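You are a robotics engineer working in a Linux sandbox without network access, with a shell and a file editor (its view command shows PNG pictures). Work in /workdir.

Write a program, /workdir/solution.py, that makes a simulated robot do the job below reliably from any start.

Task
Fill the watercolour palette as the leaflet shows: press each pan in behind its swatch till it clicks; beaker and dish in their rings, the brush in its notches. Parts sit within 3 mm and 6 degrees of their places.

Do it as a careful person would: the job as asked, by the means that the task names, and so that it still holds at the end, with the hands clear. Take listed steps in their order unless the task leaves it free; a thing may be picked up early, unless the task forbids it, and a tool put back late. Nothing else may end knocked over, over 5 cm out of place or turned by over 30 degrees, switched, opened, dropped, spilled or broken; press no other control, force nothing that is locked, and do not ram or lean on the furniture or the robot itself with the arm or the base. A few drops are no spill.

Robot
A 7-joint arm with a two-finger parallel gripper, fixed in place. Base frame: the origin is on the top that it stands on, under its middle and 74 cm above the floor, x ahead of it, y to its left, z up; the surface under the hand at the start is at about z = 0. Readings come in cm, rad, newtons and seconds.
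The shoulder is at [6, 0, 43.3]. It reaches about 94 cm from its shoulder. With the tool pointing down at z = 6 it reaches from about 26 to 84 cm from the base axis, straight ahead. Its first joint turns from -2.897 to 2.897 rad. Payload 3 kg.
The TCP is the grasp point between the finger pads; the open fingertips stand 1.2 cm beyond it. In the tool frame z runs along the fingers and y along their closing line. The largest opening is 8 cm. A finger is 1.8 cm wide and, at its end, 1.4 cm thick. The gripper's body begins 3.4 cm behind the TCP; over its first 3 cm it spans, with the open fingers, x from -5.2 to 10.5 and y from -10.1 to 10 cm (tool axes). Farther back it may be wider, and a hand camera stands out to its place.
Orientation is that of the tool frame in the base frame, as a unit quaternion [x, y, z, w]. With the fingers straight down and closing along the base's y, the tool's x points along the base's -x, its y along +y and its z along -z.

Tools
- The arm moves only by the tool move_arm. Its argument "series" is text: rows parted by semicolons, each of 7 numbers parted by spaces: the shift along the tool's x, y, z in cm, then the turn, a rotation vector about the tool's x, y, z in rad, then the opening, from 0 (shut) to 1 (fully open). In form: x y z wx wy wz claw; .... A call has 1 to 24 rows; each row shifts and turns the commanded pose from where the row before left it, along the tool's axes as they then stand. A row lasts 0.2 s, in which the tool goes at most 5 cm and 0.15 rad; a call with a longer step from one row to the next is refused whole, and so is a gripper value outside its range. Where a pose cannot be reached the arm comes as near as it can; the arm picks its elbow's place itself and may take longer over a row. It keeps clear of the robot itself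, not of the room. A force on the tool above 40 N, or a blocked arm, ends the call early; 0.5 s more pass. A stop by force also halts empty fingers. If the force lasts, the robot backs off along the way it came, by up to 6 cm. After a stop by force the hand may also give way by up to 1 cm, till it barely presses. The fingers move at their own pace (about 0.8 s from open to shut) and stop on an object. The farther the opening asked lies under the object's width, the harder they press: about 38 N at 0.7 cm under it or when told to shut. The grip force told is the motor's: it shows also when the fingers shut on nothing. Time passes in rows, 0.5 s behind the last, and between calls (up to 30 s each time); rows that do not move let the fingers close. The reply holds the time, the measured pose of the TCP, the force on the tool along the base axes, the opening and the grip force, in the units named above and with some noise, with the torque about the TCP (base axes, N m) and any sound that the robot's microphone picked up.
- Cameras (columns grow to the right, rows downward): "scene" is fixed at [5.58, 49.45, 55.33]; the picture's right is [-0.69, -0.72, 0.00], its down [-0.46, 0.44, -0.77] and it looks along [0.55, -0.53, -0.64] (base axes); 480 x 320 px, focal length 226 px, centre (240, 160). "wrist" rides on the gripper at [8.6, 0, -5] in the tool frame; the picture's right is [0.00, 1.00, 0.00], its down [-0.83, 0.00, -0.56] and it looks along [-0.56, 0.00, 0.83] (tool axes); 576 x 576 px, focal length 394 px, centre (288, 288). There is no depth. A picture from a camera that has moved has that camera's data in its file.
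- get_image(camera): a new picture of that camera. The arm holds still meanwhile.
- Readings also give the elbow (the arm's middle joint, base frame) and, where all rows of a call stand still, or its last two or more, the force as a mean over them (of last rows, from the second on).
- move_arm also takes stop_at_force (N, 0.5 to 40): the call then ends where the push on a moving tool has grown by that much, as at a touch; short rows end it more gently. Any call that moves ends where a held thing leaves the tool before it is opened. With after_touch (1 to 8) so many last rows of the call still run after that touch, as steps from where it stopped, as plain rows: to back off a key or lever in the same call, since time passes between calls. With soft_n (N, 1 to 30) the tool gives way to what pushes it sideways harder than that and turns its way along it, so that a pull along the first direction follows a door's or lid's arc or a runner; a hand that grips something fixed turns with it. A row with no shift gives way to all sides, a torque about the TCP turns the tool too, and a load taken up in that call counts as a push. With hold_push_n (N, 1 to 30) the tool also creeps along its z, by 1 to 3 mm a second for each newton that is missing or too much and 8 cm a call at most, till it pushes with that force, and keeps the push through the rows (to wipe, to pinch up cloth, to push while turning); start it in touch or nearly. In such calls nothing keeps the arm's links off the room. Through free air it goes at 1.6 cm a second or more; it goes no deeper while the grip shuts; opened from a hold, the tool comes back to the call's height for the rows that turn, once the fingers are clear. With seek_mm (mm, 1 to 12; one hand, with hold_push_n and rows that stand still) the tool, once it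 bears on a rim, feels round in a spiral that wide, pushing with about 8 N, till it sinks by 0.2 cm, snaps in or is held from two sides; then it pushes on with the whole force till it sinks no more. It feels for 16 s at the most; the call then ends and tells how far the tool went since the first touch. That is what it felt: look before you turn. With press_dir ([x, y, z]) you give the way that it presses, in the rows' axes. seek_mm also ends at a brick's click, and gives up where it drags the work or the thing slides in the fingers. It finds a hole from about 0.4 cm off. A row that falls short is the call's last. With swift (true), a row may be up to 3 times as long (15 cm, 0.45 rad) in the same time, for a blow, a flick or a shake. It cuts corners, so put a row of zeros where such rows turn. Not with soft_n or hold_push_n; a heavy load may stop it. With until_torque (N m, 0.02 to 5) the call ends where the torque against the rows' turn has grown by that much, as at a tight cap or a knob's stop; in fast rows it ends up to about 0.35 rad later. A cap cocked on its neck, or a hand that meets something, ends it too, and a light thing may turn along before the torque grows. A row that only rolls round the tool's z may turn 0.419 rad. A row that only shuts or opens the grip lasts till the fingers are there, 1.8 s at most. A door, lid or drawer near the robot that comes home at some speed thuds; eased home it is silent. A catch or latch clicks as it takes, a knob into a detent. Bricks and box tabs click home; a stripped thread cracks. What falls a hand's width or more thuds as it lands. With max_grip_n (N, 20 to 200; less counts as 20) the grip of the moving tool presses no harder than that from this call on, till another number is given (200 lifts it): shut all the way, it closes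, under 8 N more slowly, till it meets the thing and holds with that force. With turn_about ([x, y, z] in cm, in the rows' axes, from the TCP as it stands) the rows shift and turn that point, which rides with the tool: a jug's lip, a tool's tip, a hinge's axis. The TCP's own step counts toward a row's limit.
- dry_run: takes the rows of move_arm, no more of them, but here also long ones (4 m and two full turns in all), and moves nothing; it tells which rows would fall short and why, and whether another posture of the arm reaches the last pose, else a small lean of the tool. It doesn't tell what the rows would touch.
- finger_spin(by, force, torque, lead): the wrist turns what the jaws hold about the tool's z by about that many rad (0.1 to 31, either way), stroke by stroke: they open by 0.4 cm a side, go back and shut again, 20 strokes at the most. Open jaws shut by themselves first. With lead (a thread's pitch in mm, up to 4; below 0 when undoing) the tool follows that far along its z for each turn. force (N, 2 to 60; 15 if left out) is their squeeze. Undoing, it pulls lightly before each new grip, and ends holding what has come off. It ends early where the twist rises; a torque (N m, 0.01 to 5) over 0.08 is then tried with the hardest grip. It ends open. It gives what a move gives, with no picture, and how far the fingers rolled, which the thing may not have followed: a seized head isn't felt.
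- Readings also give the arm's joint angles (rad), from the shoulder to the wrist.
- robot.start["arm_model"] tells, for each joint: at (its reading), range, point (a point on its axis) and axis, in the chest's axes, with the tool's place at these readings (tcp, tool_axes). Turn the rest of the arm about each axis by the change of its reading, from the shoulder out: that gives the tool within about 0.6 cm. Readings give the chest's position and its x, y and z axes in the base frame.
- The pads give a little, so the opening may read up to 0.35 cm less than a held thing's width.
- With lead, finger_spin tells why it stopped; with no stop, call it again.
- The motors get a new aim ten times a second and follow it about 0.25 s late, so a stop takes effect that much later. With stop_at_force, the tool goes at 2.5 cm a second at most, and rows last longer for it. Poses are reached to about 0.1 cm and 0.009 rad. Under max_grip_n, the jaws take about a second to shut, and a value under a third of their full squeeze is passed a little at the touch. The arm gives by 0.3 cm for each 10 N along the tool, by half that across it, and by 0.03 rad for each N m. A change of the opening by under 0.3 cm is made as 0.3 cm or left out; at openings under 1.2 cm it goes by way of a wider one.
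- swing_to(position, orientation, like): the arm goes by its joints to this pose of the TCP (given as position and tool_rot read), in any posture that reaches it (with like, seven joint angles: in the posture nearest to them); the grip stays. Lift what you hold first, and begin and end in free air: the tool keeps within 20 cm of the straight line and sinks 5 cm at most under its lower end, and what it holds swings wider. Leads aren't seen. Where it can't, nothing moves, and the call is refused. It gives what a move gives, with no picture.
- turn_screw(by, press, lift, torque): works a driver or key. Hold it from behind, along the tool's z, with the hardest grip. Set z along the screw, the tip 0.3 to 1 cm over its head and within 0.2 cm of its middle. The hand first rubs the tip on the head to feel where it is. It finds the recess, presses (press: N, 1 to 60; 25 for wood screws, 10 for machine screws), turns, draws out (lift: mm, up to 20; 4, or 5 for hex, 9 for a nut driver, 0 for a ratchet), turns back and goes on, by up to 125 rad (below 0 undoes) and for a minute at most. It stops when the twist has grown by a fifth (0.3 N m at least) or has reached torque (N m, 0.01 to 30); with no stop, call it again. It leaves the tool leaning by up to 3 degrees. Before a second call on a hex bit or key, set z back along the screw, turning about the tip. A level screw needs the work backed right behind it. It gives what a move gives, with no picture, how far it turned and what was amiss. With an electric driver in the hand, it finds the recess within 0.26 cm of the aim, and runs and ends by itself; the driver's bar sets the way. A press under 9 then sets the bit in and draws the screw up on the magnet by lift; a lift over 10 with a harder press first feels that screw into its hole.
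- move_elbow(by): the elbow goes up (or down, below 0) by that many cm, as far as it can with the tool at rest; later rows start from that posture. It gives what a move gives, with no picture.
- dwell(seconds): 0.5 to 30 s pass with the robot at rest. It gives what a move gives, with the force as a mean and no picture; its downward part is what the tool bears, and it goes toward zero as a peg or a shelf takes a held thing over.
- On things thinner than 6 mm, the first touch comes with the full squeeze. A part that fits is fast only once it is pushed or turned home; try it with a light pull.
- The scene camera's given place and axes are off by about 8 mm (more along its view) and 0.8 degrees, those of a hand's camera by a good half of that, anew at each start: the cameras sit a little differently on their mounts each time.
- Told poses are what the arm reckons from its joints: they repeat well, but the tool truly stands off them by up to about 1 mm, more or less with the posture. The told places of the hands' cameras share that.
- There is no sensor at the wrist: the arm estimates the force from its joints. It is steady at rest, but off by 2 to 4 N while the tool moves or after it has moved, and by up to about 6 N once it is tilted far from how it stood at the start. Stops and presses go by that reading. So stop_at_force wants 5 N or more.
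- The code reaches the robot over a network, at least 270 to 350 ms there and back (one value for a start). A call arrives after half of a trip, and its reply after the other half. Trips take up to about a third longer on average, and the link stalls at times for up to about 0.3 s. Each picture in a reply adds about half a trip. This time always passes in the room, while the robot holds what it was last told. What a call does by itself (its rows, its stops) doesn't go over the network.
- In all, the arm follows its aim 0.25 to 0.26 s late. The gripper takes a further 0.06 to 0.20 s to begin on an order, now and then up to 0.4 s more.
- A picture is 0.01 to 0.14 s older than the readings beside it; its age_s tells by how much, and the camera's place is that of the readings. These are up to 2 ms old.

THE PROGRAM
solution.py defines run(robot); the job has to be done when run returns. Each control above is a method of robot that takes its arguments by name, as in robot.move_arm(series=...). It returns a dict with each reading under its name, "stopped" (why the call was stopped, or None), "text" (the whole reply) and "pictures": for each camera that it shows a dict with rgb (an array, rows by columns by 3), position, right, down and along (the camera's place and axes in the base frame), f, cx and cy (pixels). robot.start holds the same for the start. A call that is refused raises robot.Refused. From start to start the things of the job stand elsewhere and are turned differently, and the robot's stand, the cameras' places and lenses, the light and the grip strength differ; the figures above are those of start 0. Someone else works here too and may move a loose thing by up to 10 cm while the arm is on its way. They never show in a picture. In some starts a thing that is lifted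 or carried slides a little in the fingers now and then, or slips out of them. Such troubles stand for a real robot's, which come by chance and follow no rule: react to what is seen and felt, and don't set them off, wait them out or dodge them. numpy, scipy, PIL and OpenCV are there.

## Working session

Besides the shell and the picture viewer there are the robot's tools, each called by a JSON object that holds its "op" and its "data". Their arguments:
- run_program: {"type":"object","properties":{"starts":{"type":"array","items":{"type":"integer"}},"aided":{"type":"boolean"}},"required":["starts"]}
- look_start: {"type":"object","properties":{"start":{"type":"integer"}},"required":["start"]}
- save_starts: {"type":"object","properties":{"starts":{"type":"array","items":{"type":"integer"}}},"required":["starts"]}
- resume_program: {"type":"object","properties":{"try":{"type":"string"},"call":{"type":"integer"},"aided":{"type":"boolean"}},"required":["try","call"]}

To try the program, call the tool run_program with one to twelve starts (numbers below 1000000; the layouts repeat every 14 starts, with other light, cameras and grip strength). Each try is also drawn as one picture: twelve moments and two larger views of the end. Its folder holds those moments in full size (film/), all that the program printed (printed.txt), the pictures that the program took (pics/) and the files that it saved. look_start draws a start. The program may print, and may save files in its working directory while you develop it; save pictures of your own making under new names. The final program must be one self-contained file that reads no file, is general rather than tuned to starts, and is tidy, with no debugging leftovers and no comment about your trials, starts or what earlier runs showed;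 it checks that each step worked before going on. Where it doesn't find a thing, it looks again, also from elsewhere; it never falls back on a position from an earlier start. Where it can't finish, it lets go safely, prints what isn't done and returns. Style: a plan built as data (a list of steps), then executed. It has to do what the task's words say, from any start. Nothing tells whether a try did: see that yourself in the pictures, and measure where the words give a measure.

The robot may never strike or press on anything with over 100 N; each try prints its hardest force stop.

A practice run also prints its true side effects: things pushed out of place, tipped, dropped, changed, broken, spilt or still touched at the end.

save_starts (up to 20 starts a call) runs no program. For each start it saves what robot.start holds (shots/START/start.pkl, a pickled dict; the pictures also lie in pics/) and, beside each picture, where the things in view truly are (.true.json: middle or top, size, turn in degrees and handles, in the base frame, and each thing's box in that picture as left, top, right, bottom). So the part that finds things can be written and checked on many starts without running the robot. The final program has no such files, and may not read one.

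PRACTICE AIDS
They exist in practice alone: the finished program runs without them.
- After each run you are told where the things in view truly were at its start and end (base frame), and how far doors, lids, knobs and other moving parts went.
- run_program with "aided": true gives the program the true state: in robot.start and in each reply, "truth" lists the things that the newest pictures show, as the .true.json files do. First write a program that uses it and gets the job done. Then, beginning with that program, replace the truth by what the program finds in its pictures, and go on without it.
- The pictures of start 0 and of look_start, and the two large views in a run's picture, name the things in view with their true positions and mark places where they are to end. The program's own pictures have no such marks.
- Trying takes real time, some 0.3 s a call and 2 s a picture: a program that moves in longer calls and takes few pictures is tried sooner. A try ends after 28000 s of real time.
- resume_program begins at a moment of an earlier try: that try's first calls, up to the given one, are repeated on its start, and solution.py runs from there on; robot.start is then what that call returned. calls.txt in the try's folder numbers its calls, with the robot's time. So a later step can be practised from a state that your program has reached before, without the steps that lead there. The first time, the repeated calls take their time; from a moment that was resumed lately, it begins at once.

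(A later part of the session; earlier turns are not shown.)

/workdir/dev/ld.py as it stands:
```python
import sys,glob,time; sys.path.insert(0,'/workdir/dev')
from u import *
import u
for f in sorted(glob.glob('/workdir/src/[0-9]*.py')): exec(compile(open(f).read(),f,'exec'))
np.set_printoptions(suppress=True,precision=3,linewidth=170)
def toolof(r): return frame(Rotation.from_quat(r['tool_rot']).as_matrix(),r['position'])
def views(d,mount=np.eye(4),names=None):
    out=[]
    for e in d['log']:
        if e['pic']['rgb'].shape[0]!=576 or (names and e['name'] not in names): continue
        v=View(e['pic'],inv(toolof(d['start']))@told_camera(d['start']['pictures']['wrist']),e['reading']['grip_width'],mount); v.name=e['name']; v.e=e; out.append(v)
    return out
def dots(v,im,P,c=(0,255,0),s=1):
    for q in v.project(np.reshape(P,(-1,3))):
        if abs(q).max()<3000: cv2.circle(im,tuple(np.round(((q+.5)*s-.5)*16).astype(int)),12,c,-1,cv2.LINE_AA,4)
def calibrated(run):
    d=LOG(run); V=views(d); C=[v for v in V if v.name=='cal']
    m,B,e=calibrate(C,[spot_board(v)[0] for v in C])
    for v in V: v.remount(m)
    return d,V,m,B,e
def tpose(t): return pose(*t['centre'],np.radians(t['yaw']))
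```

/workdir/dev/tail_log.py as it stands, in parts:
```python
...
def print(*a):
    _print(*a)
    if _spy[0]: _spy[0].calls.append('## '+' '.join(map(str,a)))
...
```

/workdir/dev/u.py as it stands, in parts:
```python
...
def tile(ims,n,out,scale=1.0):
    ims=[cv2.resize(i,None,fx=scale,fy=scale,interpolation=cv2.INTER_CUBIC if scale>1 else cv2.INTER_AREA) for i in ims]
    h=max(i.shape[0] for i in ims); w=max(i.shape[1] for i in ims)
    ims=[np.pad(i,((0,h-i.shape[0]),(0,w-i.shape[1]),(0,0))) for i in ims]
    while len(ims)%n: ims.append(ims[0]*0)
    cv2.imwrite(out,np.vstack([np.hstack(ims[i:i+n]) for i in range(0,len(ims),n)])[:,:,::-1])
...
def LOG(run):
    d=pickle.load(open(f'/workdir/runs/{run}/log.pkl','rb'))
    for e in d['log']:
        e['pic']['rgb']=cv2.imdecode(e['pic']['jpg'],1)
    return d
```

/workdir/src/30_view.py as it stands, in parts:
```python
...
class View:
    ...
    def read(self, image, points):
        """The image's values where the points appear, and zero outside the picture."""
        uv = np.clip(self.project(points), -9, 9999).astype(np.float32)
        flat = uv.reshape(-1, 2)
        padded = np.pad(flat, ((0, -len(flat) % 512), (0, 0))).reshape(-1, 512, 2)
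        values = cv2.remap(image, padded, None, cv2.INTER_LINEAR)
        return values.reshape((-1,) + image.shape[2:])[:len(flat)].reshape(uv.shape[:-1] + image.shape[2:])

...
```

```bash
cd /workdir && sed -n '/== red/,/== pink/p' runs/012_start6/trace.txt | cut -c1-175 | grep -v dry; sed -n '/== brown/,/== black/p' runs/012_start2/trace.txt | cut -c1-135 | tail -13; grep -B3 -A1 "not in the" runs/012_start7/trace.txt | cut -c1-250; python - <<'E'
exec(open('dev/ld.py').read())
d=LOG('012_start6'); last=None
for i,e in enumerate(d['log']):
    for t in e['truth']:
        if t['name']=='water beaker' and (t['centre'],t['tilt'])!=last: last=(t['centre'],t['tilt']); print(i,e['n'],e['current'],last)
E
```

```text
== red pan
69 116s swing swing<travel<take p=[52.4, 39.46, 12.2] F=[2.1, -0.7, 0.4] w=4.03 g=0.2 q3=-0.01 
70 118s swing swing<travel<take p=[69.63, 39.65, 7.18] F=[0.2, 0.8, 1.6] w=4.03 g=0.0 q3=0.00 
71 picture 22 watch<take<make_room
72 120s move_ slide<take<make_room p=[69.61, 39.71, 7.4] F=[0.4, 1.2, 0.0] w=5.72 g=0.1 q3=0.00 
73 picture 23 watch<take<make_room
75 122s move_ slide<take<make_room p=[69.63, 39.73, 6.71] F=[-0.4, 1.2, 0.7] w=5.72 g=0.1 q3=0.00 
76 124s move_ slide<take<make_room p=[69.64, 39.71, 3.87] F=[0.2, 1.2, 1.6] w=5.72 g=0.0 q3=0.00 
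77 126s move_ slide<grip<take p=[69.64, 39.71, 3.86] F=[0.1, 1.2, 1.6] w=4.47 g=26.1 q3=0.00 
78 128s move_ slide<take<make_room p=[69.62, 39.67, 9.87] F=[-0.1, 0.7, 1.6] w=2.65 g=0.1 q3=0.00 stopped in row 4: the held thing left the tool; the commanded pose is now the
## red pan: it is not in the fingers
79 129s move_ slide<recover<step p=[69.62, 39.67, 11.97] F=[0.5, 0.6, 1.4] w=4.55 g=0.0 q3=0.00 
80 picture 24 recover<step<step
81 133s swing swing<travel<views p=[66.65, 38.06, 19.13] F=[0.4, 0.2, 0.5] w=4.55 g=0.1 q3=0.01 
82 picture 25 views<closeup<recover
## now {'name': 'red paint pan', 'centre': [79.0, 38.1, 0.7], 'size': [2.1, 3.2, 1.4], 'yaw': -17.0, 'tilt': 0, 'foot_top_z': [0.0, 1.4]}
83 137s swing swing<travel<take p=[76.18, 38.95, 7.47] F=[1.0, -0.9, 1.1] w=4.55 g=0.0 q3=0.01 
84 picture 26 watch<take<step
85 139s move_ slide<take<step p=[78.02, 38.39, 3.75] F=[1.5, -1.0, 2.4] w=4.55 g=0.1 q3=0.03 
86 picture 27 watch<take<step
88 141s move_ slide<take<step p=[78.27, 38.31, 3.07] F=[1.4, -0.6, 2.4] w=4.55 g=0.0 q3=0.03 
89 143s move_ slide<take<step p=[78.75, 38.13, 2.16] F=[1.3, 0.1, 1.9] w=4.55 g=0.0 q3=0.04 
90 144s move_ slide<grip<take p=[78.75, 38.14, 2.17] F=[1.2, 0.2, 2.5] w=3.12 g=26.0 q3=0.04 
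91 146s move_ slide<take<step p=[75.84, 39.01, 8.05] F=[1.9, -1.7, 1.5] w=3.12 g=26.2 q3=0.02 
92 149s swing swing<travel<put p=[56.9, 39.47, 10.56] F=[1.4, -1.9, 0.5] w=3.12 g=25.7 q3=-0.02 
93 151s swing swing<travel<put p=[39.73, 35.35, 8.13] F=[0.8, 1.3, -0.9] w=3.12 g=25.8 q3=-0.00 
94 picture 28 measure_hold<put<step
95 153s move_ slide<put<step p=[39.77, 35.36, 5.54] F=[-1.5, 0.2, -0.7] w=3.12 g=26.4 q3=0.01 
96 156s move_ slide<put<step p=[39.75, 35.35, 4.12] F=[-1.4, 1.8, 1.6] w=3.12 g=26.2 q3=0.01 stopped in row 8: the force on the tool changed by as much as was asked; the comma
97 157s move_ slide<press<put p=[39.79, 35.36, 4.09] F=[-3.6, -0.4, 15.2] w=3.12 g=26.3 q3=0.01 
98 158s move_ slide<press<put p=[39.8, 35.35, 3.99] F=[-5.6, -2.1, 22.2] w=3.12 g=26.4 q3=0.01 heard: snap
99 160s move_ slide<put<step p=[39.8, 35.34, 4.0] F=[-0.4, 4.4, 1.1] w=3.12 g=26.2 q3=0.02 
100 161s move_ slide<grip<put p=[39.9, 35.29, 3.98] F=[0.0, -0.1, 0.2] w=4.03 g=0.0 q3=0.02 
101 162s move_ slide<put<step p=[39.85, 35.21, 10.92] F=[-0.3, 0.4, -0.9] w=4.03 g=0.0 q3=0.00 
102 picture 29 watch<put<step
== pink pan
239 372s move_ slide<take<step p=[6.99, -22.61, 8.12] F=[0.1, 1.5, -4.1] w=3.12 g=30.8 q3=-0.04 
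240 374s swing swing<travel<put p=[28.6, -29.87, 8.1] F=[0.0, 1.2, -3.4] w=3.12 g=31.2 q3=-0.02 
241 picture 59 measure_hold<put<step
## brown pan slid [0.27 0.   0.28] 1
242 376s move_ slide<put<step p=[28.52, -30.27, 5.49] F=[0.5, 1.0, -2.9] w=3.12 g=31.2 q3=-0.02 
243 379s move_ slide<put<step p=[28.57, -30.25, 4.21] F=[-0.6, 0.9, -2.8] w=3.12 g=30.5 q3=-0.02 stopped in row 8: the force on the too
244 380s move_ slide<press<put p=[28.6, -30.26, 4.01] F=[-1.9, 3.4, 6.9] w=3.12 g=31.1 q3=-0.02 
245 381s move_ slide<press<put p=[28.58, -30.26, 3.91] F=[-3.3, 5.6, 15.3] w=3.12 g=30.5 q3=-0.02 heard: snap
246 382s move_ slide<put<step p=[28.58, -30.29, 3.92] F=[0.4, 2.1, -3.2] w=3.12 g=30.8 q3=-0.02 heard: pop
247 384s move_ slide<grip<put p=[28.6, -30.3, 3.91] F=[0.6, 1.3, -2.0] w=4.03 g=0.0 q3=-0.02 
248 385s move_ slide<put<step p=[28.61, -30.29, 10.99] F=[0.0, 1.3, -4.6] w=4.03 g=0.1 q3=-0.04 
249 picture 60 watch<put<step
== black pan
249 343s move_ slide<take<step p=[10.4, 37.58, 1.85] F=[0.1, 1.4, -0.3] w=4.42 g=0.0 q3=0.02 
250 345s move_ slide<grip<take p=[10.4, 37.58, 1.86] F=[-0.1, 1.6, -0.1] w=3.12 g=31.1 q3=0.02 
251 346s move_ slide<take<step p=[10.41, 37.57, 7.85] F=[1.0, 2.3, 0.8] w=0.0 g=21.6 q3=0.01 stopped in row 4: the held thing left the tool; the commanded pose is now the measured one
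## grey pan: it is not in the fingers
252 348s move_ slide<recover<step p=[10.36, 37.56, 12.01] F=[0.2, 1.2, 0.4] w=4.54 g=0.1 q3=0.01 
0 3 None ([69.6, 39.7, 2.6], 0)
24 80 red pan ([64.1, 37.0, 2.2], 91)
25 82 red pan ([63.9, 37.1, 2.2], 91)
76 327 beaker ([55.0, 36.0, 8.7], 90)
77 333 beaker ([55.2, 35.4, 4.6], 71)
```

```bash
cd /workdir
python - <<'E'
exec(open('dev/ld.py').read())
ims=[]
for run in ['012_start2','012_start4']:
    d=LOG(run)
    for name in ['white pan','beaker','dish','brush']:
        E=[e for e in d['log'] if e['current']==name]
        ims+=[E[0]['pic']['rgb'],E[-2]['pic']['rgb'],E[-1]['pic']['rgb']]
tile(ims,6,'tmp/a.png',0.55)
E
```

```text
(no output)
```

View /workdir/tmp/a.png

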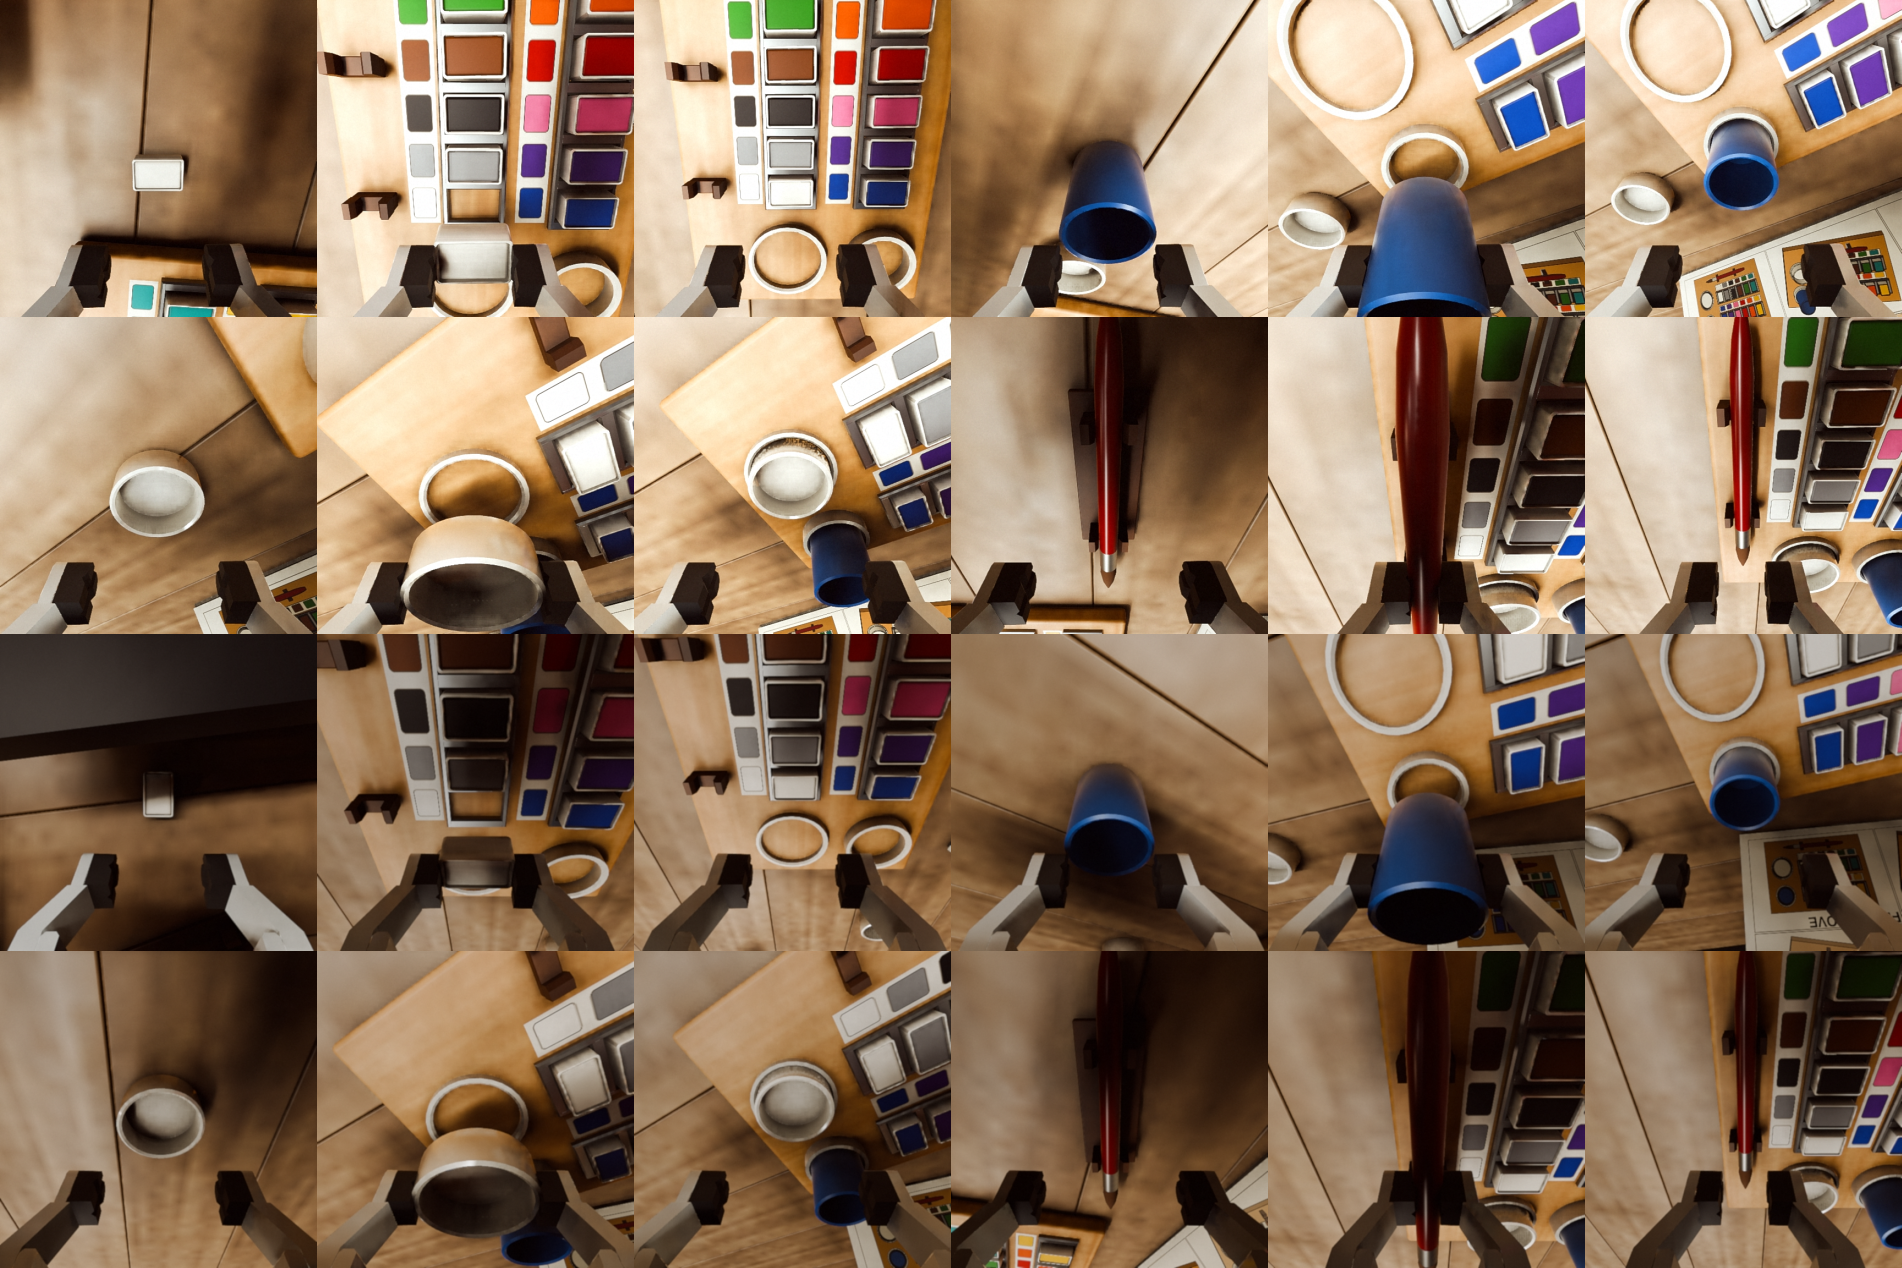

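```bash
cd /workdir && ls -la . src dev runs && wc -l src/*.py
```

```text
.:
total 88
drwxr-xr-x  9 agent agent  4096 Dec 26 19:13 .
drwxr-xr-x 22 root  root   4096 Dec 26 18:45 ..
drwxr-xr-x  2 agent agent  4096 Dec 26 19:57 dev
drwxr-xr-x  2 agent agent  4096 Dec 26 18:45 pics
drwxr-xr-x 30 agent agent  4096 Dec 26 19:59 runs
drwxr-xr-x 16 agent agent  4096 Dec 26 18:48 shots
-rw-r--r--  1 agent agent 48825 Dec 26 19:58 solution.py
drwxr-xr-x  2 agent agent  4096 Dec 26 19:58 src
drwxr-xr-x  3 agent agent  4096 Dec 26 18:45 start0
drwxr-xr-x  2 agent agent  4096 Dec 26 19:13 tmp

dev:
total 56
drwxr-xr-x 2 agent agent 4096 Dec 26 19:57 .
drwxr-xr-x 9 agent agent 4096 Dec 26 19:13 ..
-rw-r--r-- 1 agent agent 1829 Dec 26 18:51 base0.py
-rw-r--r-- 1 agent agent 2902 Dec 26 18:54 base1.py
-rwxr-xr-x 1 agent agent  219 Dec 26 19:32 build.sh
-rw-r--r-- 1 agent agent 3842 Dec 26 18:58 cal0.py
-rw-r--r-- 1 agent agent 2005 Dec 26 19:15 exp1.py
-rw-r--r-- 1 agent agent 2483 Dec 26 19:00 kin1.py
-rw-r--r-- 1 agent agent 1110 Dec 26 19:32 ld.py
-rw-r--r-- 1 agent agent 1834 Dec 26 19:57 plantest.py
-rw-r--r-- 1 agent agent  884 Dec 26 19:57 t1.py
-rw-r--r-- 1 agent agent 2868 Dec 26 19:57 tail_log.py
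-rw-r--r-- 1 agent agent 2048 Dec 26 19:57 tail_truth.py
-rw-r--r-- 1 agent agent 1490 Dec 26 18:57 u.py

runs:
total 120
drwxr-xr-x 30 agent agent 4096 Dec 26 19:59 .
drwxr-xr-x  9 agent agent 4096 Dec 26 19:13 ..
drwxr-xr-x  3 agent agent 4096 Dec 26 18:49 002_start1
drwxr-xr-x  4 agent agent 4096 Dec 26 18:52 003_start0
drwxr-xr-x  4 agent agent 4096 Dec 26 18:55 004_start0
drwxr-xr-x  4 agent agent 4096 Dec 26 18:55 004_start2
drwxr-xr-x  4 agent agent 4096 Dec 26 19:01 005_start0
drwxr-xr-x  4 agent agent 4096 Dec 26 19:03 006_start14
drwxr-xr-x  4 agent agent 4096 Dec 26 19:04 006_start15
drwxr-xr-x  4 agent agent 4096 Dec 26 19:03 006_start16
drwxr-xr-x  4 agent agent 4096 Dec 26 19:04 006_start17
drwxr-xr-x  4 agent agent 4096 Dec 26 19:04 006_start18
drwxr-xr-x  4 agent agent 4096 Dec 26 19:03 006_start19
drwxr-xr-x  4 agent agent 4096 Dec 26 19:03 006_start20
drwxr-xr-x  4 agent agent 4096 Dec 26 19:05 007_start13
drwxr-xr-x  4 agent agent 4096 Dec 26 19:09 008_start0
drwxr-xr-x  4 agent agent 4096 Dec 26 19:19 009_start0
drwxr-xr-x  4 agent agent 4096 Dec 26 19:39 010_start0
drwxr-xr-x  4 agent agent 4096 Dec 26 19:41 011_start1
drwxr-xr-x  4 agent agent 4096 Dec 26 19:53 011_start11
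drwxr-xr-x  4 agent agent 4096 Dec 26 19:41 011_start2
drwxr-xr-x  4 agent agent 4096 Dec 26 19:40 011_start4
drwxr-xr-x  4 agent agent 4096 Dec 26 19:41 011_start5
drwxr-xr-x  4 agent agent 4096 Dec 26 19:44 011_start6
drwxr-xr-x  4 agent agent 4096 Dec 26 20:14 012_start1
drwxr-xr-x  4 agent agent 4096 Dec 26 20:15 012_start2
drwxr-xr-x  4 agent agent 4096 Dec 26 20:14 012_start4
drwxr-xr-x  4 agent agent 4096 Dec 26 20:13 012_start5
drwxr-xr-x  4 agent agent 4096 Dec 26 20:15 012_start6
drwxr-xr-x  4 agent agent 4096 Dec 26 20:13 012_start7

src:
total 64
drwxr-xr-x 2 agent agent  4096 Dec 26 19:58 .
drwxr-xr-x 9 agent agent  4096 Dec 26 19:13 ..
-rw-r--r-- 1 agent agent  1382 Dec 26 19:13 10_head.py
-rw-r--r-- 1 agent agent  4212 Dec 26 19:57 20_geom.py
-rw-r--r-- 1 agent agent  2406 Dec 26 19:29 25_kit.py
-rw-r--r-- 1 agent agent  8836 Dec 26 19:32 30_view.py
-rw-r--r-- 1 agent agent  7679 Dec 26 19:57 50_arm.py
-rw-r--r-- 1 agent agent 11821 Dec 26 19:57 60_plan.py
-rw-r--r-- 1 agent agent  7573 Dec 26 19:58 80_job.py
   31 src/10_head.py
  108 src/20_geom.py
   62 src/25_kit.py
  188 src/30_view.py
  147 src/50_arm.py
  214 src/60_plan.py
  183 src/80_job.py
  933 total
```

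```bash
cd /workdir && cat src/10_head.py src/20_geom.py src/25_kit.py src/30_view.py
```

```text
"""Fill the watercolour palette: twelve pans, the beaker, the dish and the brush.

The wrist camera finds the board, is calibrated on its swatches and then finds the loose
things.  Each step of PLAN fetches one thing, measures how it sits in the fingers, sets it
into its place and checks the result.  Lengths are in cm, angles in rad.
"""
import itertools
from dataclasses import dataclass, field

import cv2
import numpy as np
from scipy.ndimage import map_coordinates
from scipy.optimize import least_squares, linear_sum_assignment
from scipy.spatial.transform import Rotation

# ---------------------------------------------------------------------------------------
# The kit.  Board frame: origin in the middle of its top, x toward the rings, y to the back.
# ---------------------------------------------------------------------------------------

PAINTS = {
    "yellow": (235, 180, 25), "orange": (235, 85, 15), "red": (195, 15, 12),
    "pink": (240, 115, 150), "purple": (92, 45, 135), "blue": (22, 65, 155),
    "teal": (40, 165, 150), "green": (60, 145, 30), "brown": (115, 52, 22),
    "black": (38, 30, 30), "grey": (160, 152, 150), "white": (232, 224, 212),
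}
BOARD_TOP = 1.8
PITCH = 2.9
COLUMNS = -3.95 + PITCH * (np.arange(6) - 2.5)
BAYS = np.array([(x, y, 0.0) for y in (5.5, -1.5) for x in COLUMNS])
SWATCHES = BAYS - (0.0, 3.26, 0.0)
SWATCH_HALF = (1.09, 0.76)


# ---------------------------------------------------------------------------------------
# Geometry.  Poses are 4 x 4 matrices; most helpers also take stacks of them.
# ---------------------------------------------------------------------------------------

FINGERS_DOWN = np.diag([-1.0, 1.0, -1.0, 1.0])


def wrap(angle, period=2 * np.pi):
    return (angle + period / 2) % period - period / 2


def pose(x=0.0, y=0.0, z=0.0, yaw=0.0, pitch=0.0, roll=0.0):
    """A shift and a turn; a positive pitch lifts the x axis."""
    x, y, z, yaw, pitch, roll = np.broadcast_arrays(x, y, z, yaw, pitch, roll)
    cy, sy, cp, sp, cr, sr = (f(a) for a in (yaw, -pitch, roll) for f in (np.cos, np.sin))
    zero = np.zeros(x.shape)
    cells = [cy * cp, cy * sp * sr - sy * cr, cy * sp * cr + sy * sr, x,
             sy * cp, sy * sp * sr + cy * cr, sy * sp * cr - cy * sr, y,
             -sp, cp * sr, cp * cr, z,
             zero, zero, zero, zero + 1]
    return np.stack(cells, -1).reshape(x.shape + (4, 4))


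def numbers(T):
    """The six arguments of pose() that give T."""
    return np.stack([T[..., 0, 3], T[..., 1, 3], T[..., 2, 3],
                     np.arctan2(T[..., 1, 0], T[..., 0, 0]),
                     np.arcsin(np.clip(T[..., 2, 0], -1, 1)),
                     np.arctan2(T[..., 2, 1], T[..., 2, 2])], -1)


def frame(axes, origin):
    T = np.eye(4)
    T[:3, :3], T[:3, 3] = Rotation.from_matrix(axes).as_matrix(), origin
    return T


def apply(T, points):
    """Points (n, 3) under a pose or a stack of poses."""
    return np.asarray(points, float) @ np.swapaxes(T[..., :3, :3], -1, -2) + T[..., None, :3, 3]


def inv(T):
    return np.linalg.inv(T)


def grid(*axes):
    return np.array(list(itertools.product(*axes)), float)


def steps(half, step):
    """Values from -half to half, zero among them."""
    n = int(round(half / step))
    return np.arange(-n, n + 1) * step


def circle(radius, z, n=36):
    a = np.linspace(0, 2 * np.pi, n, endpoint=False)
    return np.c_[radius * np.cos(a), radius * np.sin(a), np.full(n, z)]


def rectangle(half_x, half_y, z, along_x, along_y):
    """Points on the four sides of a level rectangle, at the given places along them."""
    return np.array([(x, s * half_y, z) for s in (-1, 1) for x in along_x]
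                    + [(s * half_x, y, z) for s in (-1, 1) for y in along_y])


def box(x, y, z):
    """A box between the given limits, as the matrix that maps the cube -1..1 onto it."""
    limits = np.array([x, y, z], float)
    return pose(*limits.mean(1)) @ np.diag([*np.ptp(limits, axis=1) / 2, 1.0])


def drum(radius, z):
    """Four boxes that together make an upright octagon."""
    side = radius * np.tan(np.pi / 8)
    return pose(yaw=np.arange(4) * np.pi / 4) @ box((-radius, radius), (-side, side), z)


def gaps(a, b):
    """How far apart boxes are at least, pair by pair; below zero where they overlap."""
    edges = np.swapaxes(np.concatenate([a[:, :3, :3], b[:, :3, :3]], 2), 1, 2)
    crosses = np.cross(edges[:, :3, None], edges[:, None, 3:]).reshape(-1, 9, 3)
    axes = np.concatenate([edges, crosses + 1e-9], 1)
    axes /= np.linalg.norm(axes, axis=2, keepdims=True)
    apart = np.abs(axes @ (a - b)[:, :3, 3:])[..., 0]
    return (apart - np.abs(axes @ np.swapaxes(edges, 1, 2)).sum(2)).max(1)


def clearance(bodies, obstacles, enough=3.0):
    """For each body (n, boxes, 4, 4) its least gap to the obstacles."""
    parts = bodies.reshape(-1, 4, 4)
    reach = np.abs(parts[:, None, :3, :3]).sum(-1) + np.abs(obstacles[:, :3, :3]).sum(-1)
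    near = np.abs(parts[:, None, :3, 3] - obstacles[:, :3, 3]) < reach + enough
    i, j = np.nonzero(near.all(-1))
    least = np.full(len(bodies), enough)
    np.minimum.at(least, i // bodies.shape[1], gaps(parts[i], obstacles[j]))
    return least


def behind(eye, points, boxes):
    """Whether the line from the eye to each point passes through one of the boxes."""
    start, end = (apply(inv(boxes), p) for p in ([eye], points))
    low, high = ((side - start) / (end - start + 1e-9) for side in (-1, 1))
    enter, leave = np.minimum(low, high).max(-1), np.maximum(low, high).min(-1)
    return ((enter < leave) & (enter < 1) & (leave > 0)).any(0)


# ---------------------------------------------------------------------------------------
# The things, each in a frame about its middle
# ---------------------------------------------------------------------------------------

@dataclass(eq=False)
class Shape:
    """Half sizes, the turns that leave it the same, and how high the fingertips may take it."""
    half: tuple
    turns: np.ndarray
    heights: tuple
    round: bool = False

    @property
    def solid(self):
        x, y, z = self.half
        return drum(x, (-z, z)) if self.round else box((-x, x), (-y, y), (-z, z))[None]


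ANY_TURN = pose(yaw=np.radians(np.arange(0, 360, 15)))
PAN = Shape((1.05, 1.6, 0.7), pose(yaw=[0, np.pi]), (0.62, 0.27))
BEAKER = Shape((2.25, 2.25, 2.6), ANY_TURN, (2.6, 0.6), round=True)
DISH = Shape((2.75, 2.75, 1.0), ANY_TURN, (0.72, 0.3), round=True)
BRUSH = Shape((9.1, 0.6, 0.6), pose(yaw=[0]), (-0.2, 0.2))

# How a thing can lie: upright, on one of its sides or ends, or upside down.
FACES = pose(pitch=np.pi * np.array([0, 0.5, -0.5, 0, 0, 1]), roll=np.pi * np.array([0, 0, 0, 0.5, -0.5, 0]))
QUARTER_TURNS = np.array([0, 1, 1, 1, 1, 2])

BOARD_SOLID = np.array(
    [box((-14.5, 14.5), (-10, 10), (-BOARD_TOP, 0))]
    + [box((-12.7, 4.8), (y - 2.05, y + 2.05), (0, 0.4)) for y in (5.5, -1.5)]
    + [box((x - 0.5, x + 0.5), (-9.7, -5.9), (0, 1.8)) for x in (-5, 3)]
    + [*pose(9.8, 5.8) @ drum(2.82, (0, 1.15)), *pose(9.8, -1.8) @ drum(3.27, (0, 0.47))])
REST_SOLID = np.array([box((-6.1, 4.9), (-2, 2), (-1.9, -1.2))]
                      + [box((x - 0.5, x + 0.5), (-1.8, 1.8), (-1.9, 0.4)) for x in (-4.6, 3.4)])
# The leaflet's frame: origin in the middle of its lower edge, y up the sheet.
LEAFLET_SIZE = (42.0, 29.7)
LEAFLET_LEAN = 1.103
LEAFLET_SOLID = np.array([box((-21, 21), (0, 29.7), (-8, 0)),
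                          pose(roll=-LEAFLET_LEAN) @ box((-21, 21), (11, 19.5), (0, 20))])


@dataclass(eq=False)
class Thing:
    """A part of the kit: its place in the board frame, and where it was last seen."""
    name: str
    shape: Shape
    place: np.ndarray
    pose: np.ndarray = None
    done: bool = False


def resting(T):
    """The frame of a thing turned so that z points up, and the number of the face it lies on."""
    face = np.argmax((T @ inv(FACES))[:, 2, 2])
    return T @ inv(FACES[face]), face


class Trouble(Exception):
    """Something did not go as meant."""


# ---------------------------------------------------------------------------------------
# Pictures
# ---------------------------------------------------------------------------------------

def finger_blocks(opening):
    """Corner points of the tip and the shank of both fingers, in the tool frame."""
    w = opening / 2
    tip = grid((-0.9, 0.9), (w, w + 1.46), (-0.7, 1.22))
    shank = np.vstack([grid((-1.0, 1.0), (w + 0.5, w + 1.6), (-0.5,)),
                       grid((-1.1, 1.1), (w + 1.3, w + 3.0), (-2.3, -3.6))])
    return [block * (1, side, 1) for block in (tip, shank) for side in (-1, 1)]


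def told_camera(picture):
    return frame(np.transpose([picture[k] for k in ("right", "down", "along")]), picture["position"])


class View:
    """A wrist picture, with the camera's pose and what the fingers hide."""

    def __init__(self, picture, in_tool, opening, mount):
        self.rgb = picture["rgb"].astype(np.float32)
        self.f, self.centre = picture["f"], np.array([picture["cx"], picture["cy"]]) - 0.5
        self.told = told_camera(picture)
        self.tool, self.opening = self.told @ inv(in_tool), opening
        self.channels = {}
        self.remount(mount)

    def remount(self, mount):
        """Take up a new estimate of how the camera sits on its mount."""
        self.camera = self.told @ mount
        hidden = np.zeros(self.rgb.shape[:2], np.uint8)
        for block in finger_blocks(self.opening):
            corners = self.project(apply(self.tool, block)).round().astype(np.int32)
            cv2.fillConvexPoly(hidden, cv2.convexHull(corners), 1)
        self.clear = 1 - cv2.dilate(hidden, np.ones((9, 9), np.uint8))

    @property
    def eye(self):
        return self.camera[:3, 3]

    def project(self, points, camera=None):
        camera = self.camera if camera is None else camera
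        local = (points - camera[:3, 3]) @ camera[:3, :3]
        return local[..., :2] / np.maximum(local[..., 2:], 0.01) * self.f + self.centre

    def pixel_size(self, point):
        return np.linalg.norm(point - self.eye) / self.f

    def read(self, image, points):
        """The image's values where the points appear, and zero outside the picture."""
        uv = np.clip(self.project(points), -9, 9999).astype(np.float32)
        flat = uv.reshape(-1, 2)
        padded = np.pad(flat, ((0, -len(flat) % 512), (0, 0))).reshape(-1, 512, 2)
        values = cv2.remap(image, padded, None, cv2.INTER_LINEAR)
        return values.reshape((-1,) + image.shape[2:])[:len(flat)].reshape(uv.shape[:-1] + image.shape[2:])

    def sees(self, points):
        return self.read(self.clear.astype(np.float32), points) > 0.99

    def channel(self, name):
        """A picture in which one kind of surface is bright, whatever the light."""
        if name not in self.channels:
            r, g, b = np.moveaxis(np.log(cv2.GaussianBlur(self.rgb, (0, 0), 0.6) + 25), -1, 0)
            self.channels[name] = {"white": np.minimum(np.minimum(r, g), b), "blue": b - r,
                                   "red": r - g, "cool": (g + b) / 2 - r}[name]
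        return self.channels[name]


def level_grid(centre, half, step, z):
    """A square of points (rows, columns, 3) at height z."""
    x, y = np.meshgrid(centre[0] + steps(half, step), centre[1] + steps(half, step))
    return np.stack([x, y, np.full(x.shape, z)], -1)


def peaks(image, spacing, least, most):
    """Rows and columns of the highest local maxima."""
    top = cv2.dilate(image, np.ones((spacing, spacing), np.uint8))
    rows, columns = np.nonzero((image == top) & (image > least))
    order = np.argsort(-image[rows, columns])[:most]
    return rows[order], columns[order]


def climb(score, start, step, rounds=4):
    """Maximise score(stack of poses) over the pose numbers that have a step, ever more finely."""
    moves = grid(*[(-s, 0, s) if s else (0,) for s in step])
    best = numbers(start)
    for _ in range(rounds):
        for _ in range(4):
            values = score(pose(*(best + moves).T))
            move = moves[np.argmax(values - 1e-9 * np.abs(moves).sum(1))]
            best = best + move
            if not move.any():
                break
        moves = moves / 2
    return pose(*best), values.max()


# ---------------------------------------------------------------------------------------
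# The board
# ---------------------------------------------------------------------------------------

def spot_board(view):
    """The pose at which the row of colours matches the picture best, and how well."""
    gaps = np.delete(SWATCHES, (5, 11), 0) + (PITCH / 2, 0, 0)
    points = np.vstack([SWATCHES, gaps])
    wanted = np.log(np.array(list(PAINTS.values()) + [PAINTS["white"]] * len(gaps)) + 25.0)
    colours = np.log(cv2.GaussianBlur(view.rgb, (0, 0), 1.0) + 25)
    stress = np.eye(3) - 0.2

    def score(poses):
        where = apply(poses, points)
        seen = view.sees(where)[..., None]
        count = seen.sum(1, keepdims=True) + 1e-6
        a, b = ((c - (c * seen).sum(1, keepdims=True) / count) @ stress * seen
                for c in (view.read(colours, where), wanted[None]))
        match = (a * b).sum((1, 2)) / np.sqrt((a * a).sum((1, 2)) * (b * b).sum((1, 2)) + 1e-6)
        return match * (count.ravel() > 0.7 * len(points))

    plane = level_grid(view.eye, 80, 0.3, BOARD_TOP)
    cool = view.read(view.channel("cool"), plane) * view.sees(plane)
    turns = pose(yaw=np.radians(np.arange(0, 360, 3)))
    guesses = [pose(*spot) @ turns @ pose(*-SWATCHES[k]) for k in (5, 6)
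               for spot in plane[peaks(cv2.GaussianBlur(cool, (0, 0), 1.5), 7, 0.15, 30)]]
    if not guesses:
        return None, 0.0
    guesses = np.concatenate(guesses)
    return climb(score, guesses[np.argmax(score(guesses))], (0.3, 0.3, 0, 0.02, 0, 0), 3)


def swatch_marks(view, board, slack):
    """The middles of the swatches in view: their numbers and their pixels."""
    white = view.channel("white")
    sides = ((-0.7, -0.35, 0, 0.35, 0.7), (-0.4, -0.2, 0, 0.2, 0.4))
    inner, outer = (rectangle(SWATCH_HALF[0] + d, SWATCH_HALF[1] + d, 0, *sides) for d in (-0.12, 0.12))
    inners, outers = (np.vstack([ring + s for s in SWATCHES[:11]]) for ring in (inner, outer))

    def contrast(poses):
        a, b = apply(poses, outers), apply(poses, inners)
        return ((view.read(white, a) - view.read(white, b)) * view.sees(a) * view.sees(b)).sum(-1)

    middle = apply(board, SWATCHES).mean(0)
    nearer = pose(*np.outer(steps(2 * slack, 0.4), (view.eye - middle) / np.linalg.norm(view.eye - middle)).T)
    shifts = (nearer[:, None] @ board @ pose(*grid(steps(slack, 0.1), steps(slack, 0.1)).T)).reshape(-1, 4, 4)
    board, _ = climb(contrast, shifts[np.argmax(contrast(shifts))], (0.06, 0.06, 0.15, 0.008, 0, 0), 2)
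    offsets = steps(0.22, 0.02)
    ribs = np.stack([rectangle(SWATCH_HALF[0] + d, SWATCH_HALF[1] + d, 0, *sides) for d in offsets])
    found, pixels = [], []
    for k, middle in enumerate(SWATCHES[:11]):
        where = apply(board, ribs + middle)
        if not view.sees(where).all():
            continue
        profile = np.exp(view.read(white, where)).reshape(len(offsets), 4, -1).mean(-1)
        slope = np.gradient(profile, axis=0)
        weight = np.maximum(slope - 0.5 * slope.max(0), 0) + 1e-9
        front, back, left, right = offsets @ weight / weight.sum(0)
        rise = (profile.max(0) - profile[0]) / profile.max(0)
        if rise.min() > 0.08 and max(abs(front + back), abs(left + right)) < 0.17:
            found.append(k)
            pixels.append(view.project(apply(board, [middle + ((right - left) / 2, (back - front) / 2, 0)]))[0])
    return np.array(found, int), np.reshape(pixels, (-1, 2))


def calibrate(views, boards):
    """The camera's offset on its mount, the board's pose and the error left in pixels.

    Each view comes with the pose at which it shows the board before calibration.
    """
    def errors(v):
        mount, place = pose(*v[:6]), pose(*v[6:])
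        return np.concatenate([(view.project(apply(place, SWATCHES[found]), view.told @ mount) - pixels).ravel()
                               for view, found, pixels in sightings])

    def cost(v):
        return np.r_[errors(v), v[:3] / 1.0, v[3:6] / 0.02, (v[8] - BOARD_TOP) / 0.05]

    fit = np.r_[np.zeros(6), numbers(boards[0])[:4]]
    for slack in (0.5, 0.2):
        sightings = [(view, *swatch_marks(view, board, slack)) for view, board in zip(views, boards)]
        if sum(len(found) >= 5 for _, found, _ in sightings) < 3:
            return np.eye(4), boards[0], np.inf
        fit = least_squares(cost, fit, loss="soft_l1", x_scale="jac").x
        boards = [pose(*fit[6:])] * len(views)
        for view in views:
            view.remount(pose(*fit[:6]))
    return pose(*fit[:6]), boards[0], np.sqrt(np.mean(errors(fit) ** 2))
```

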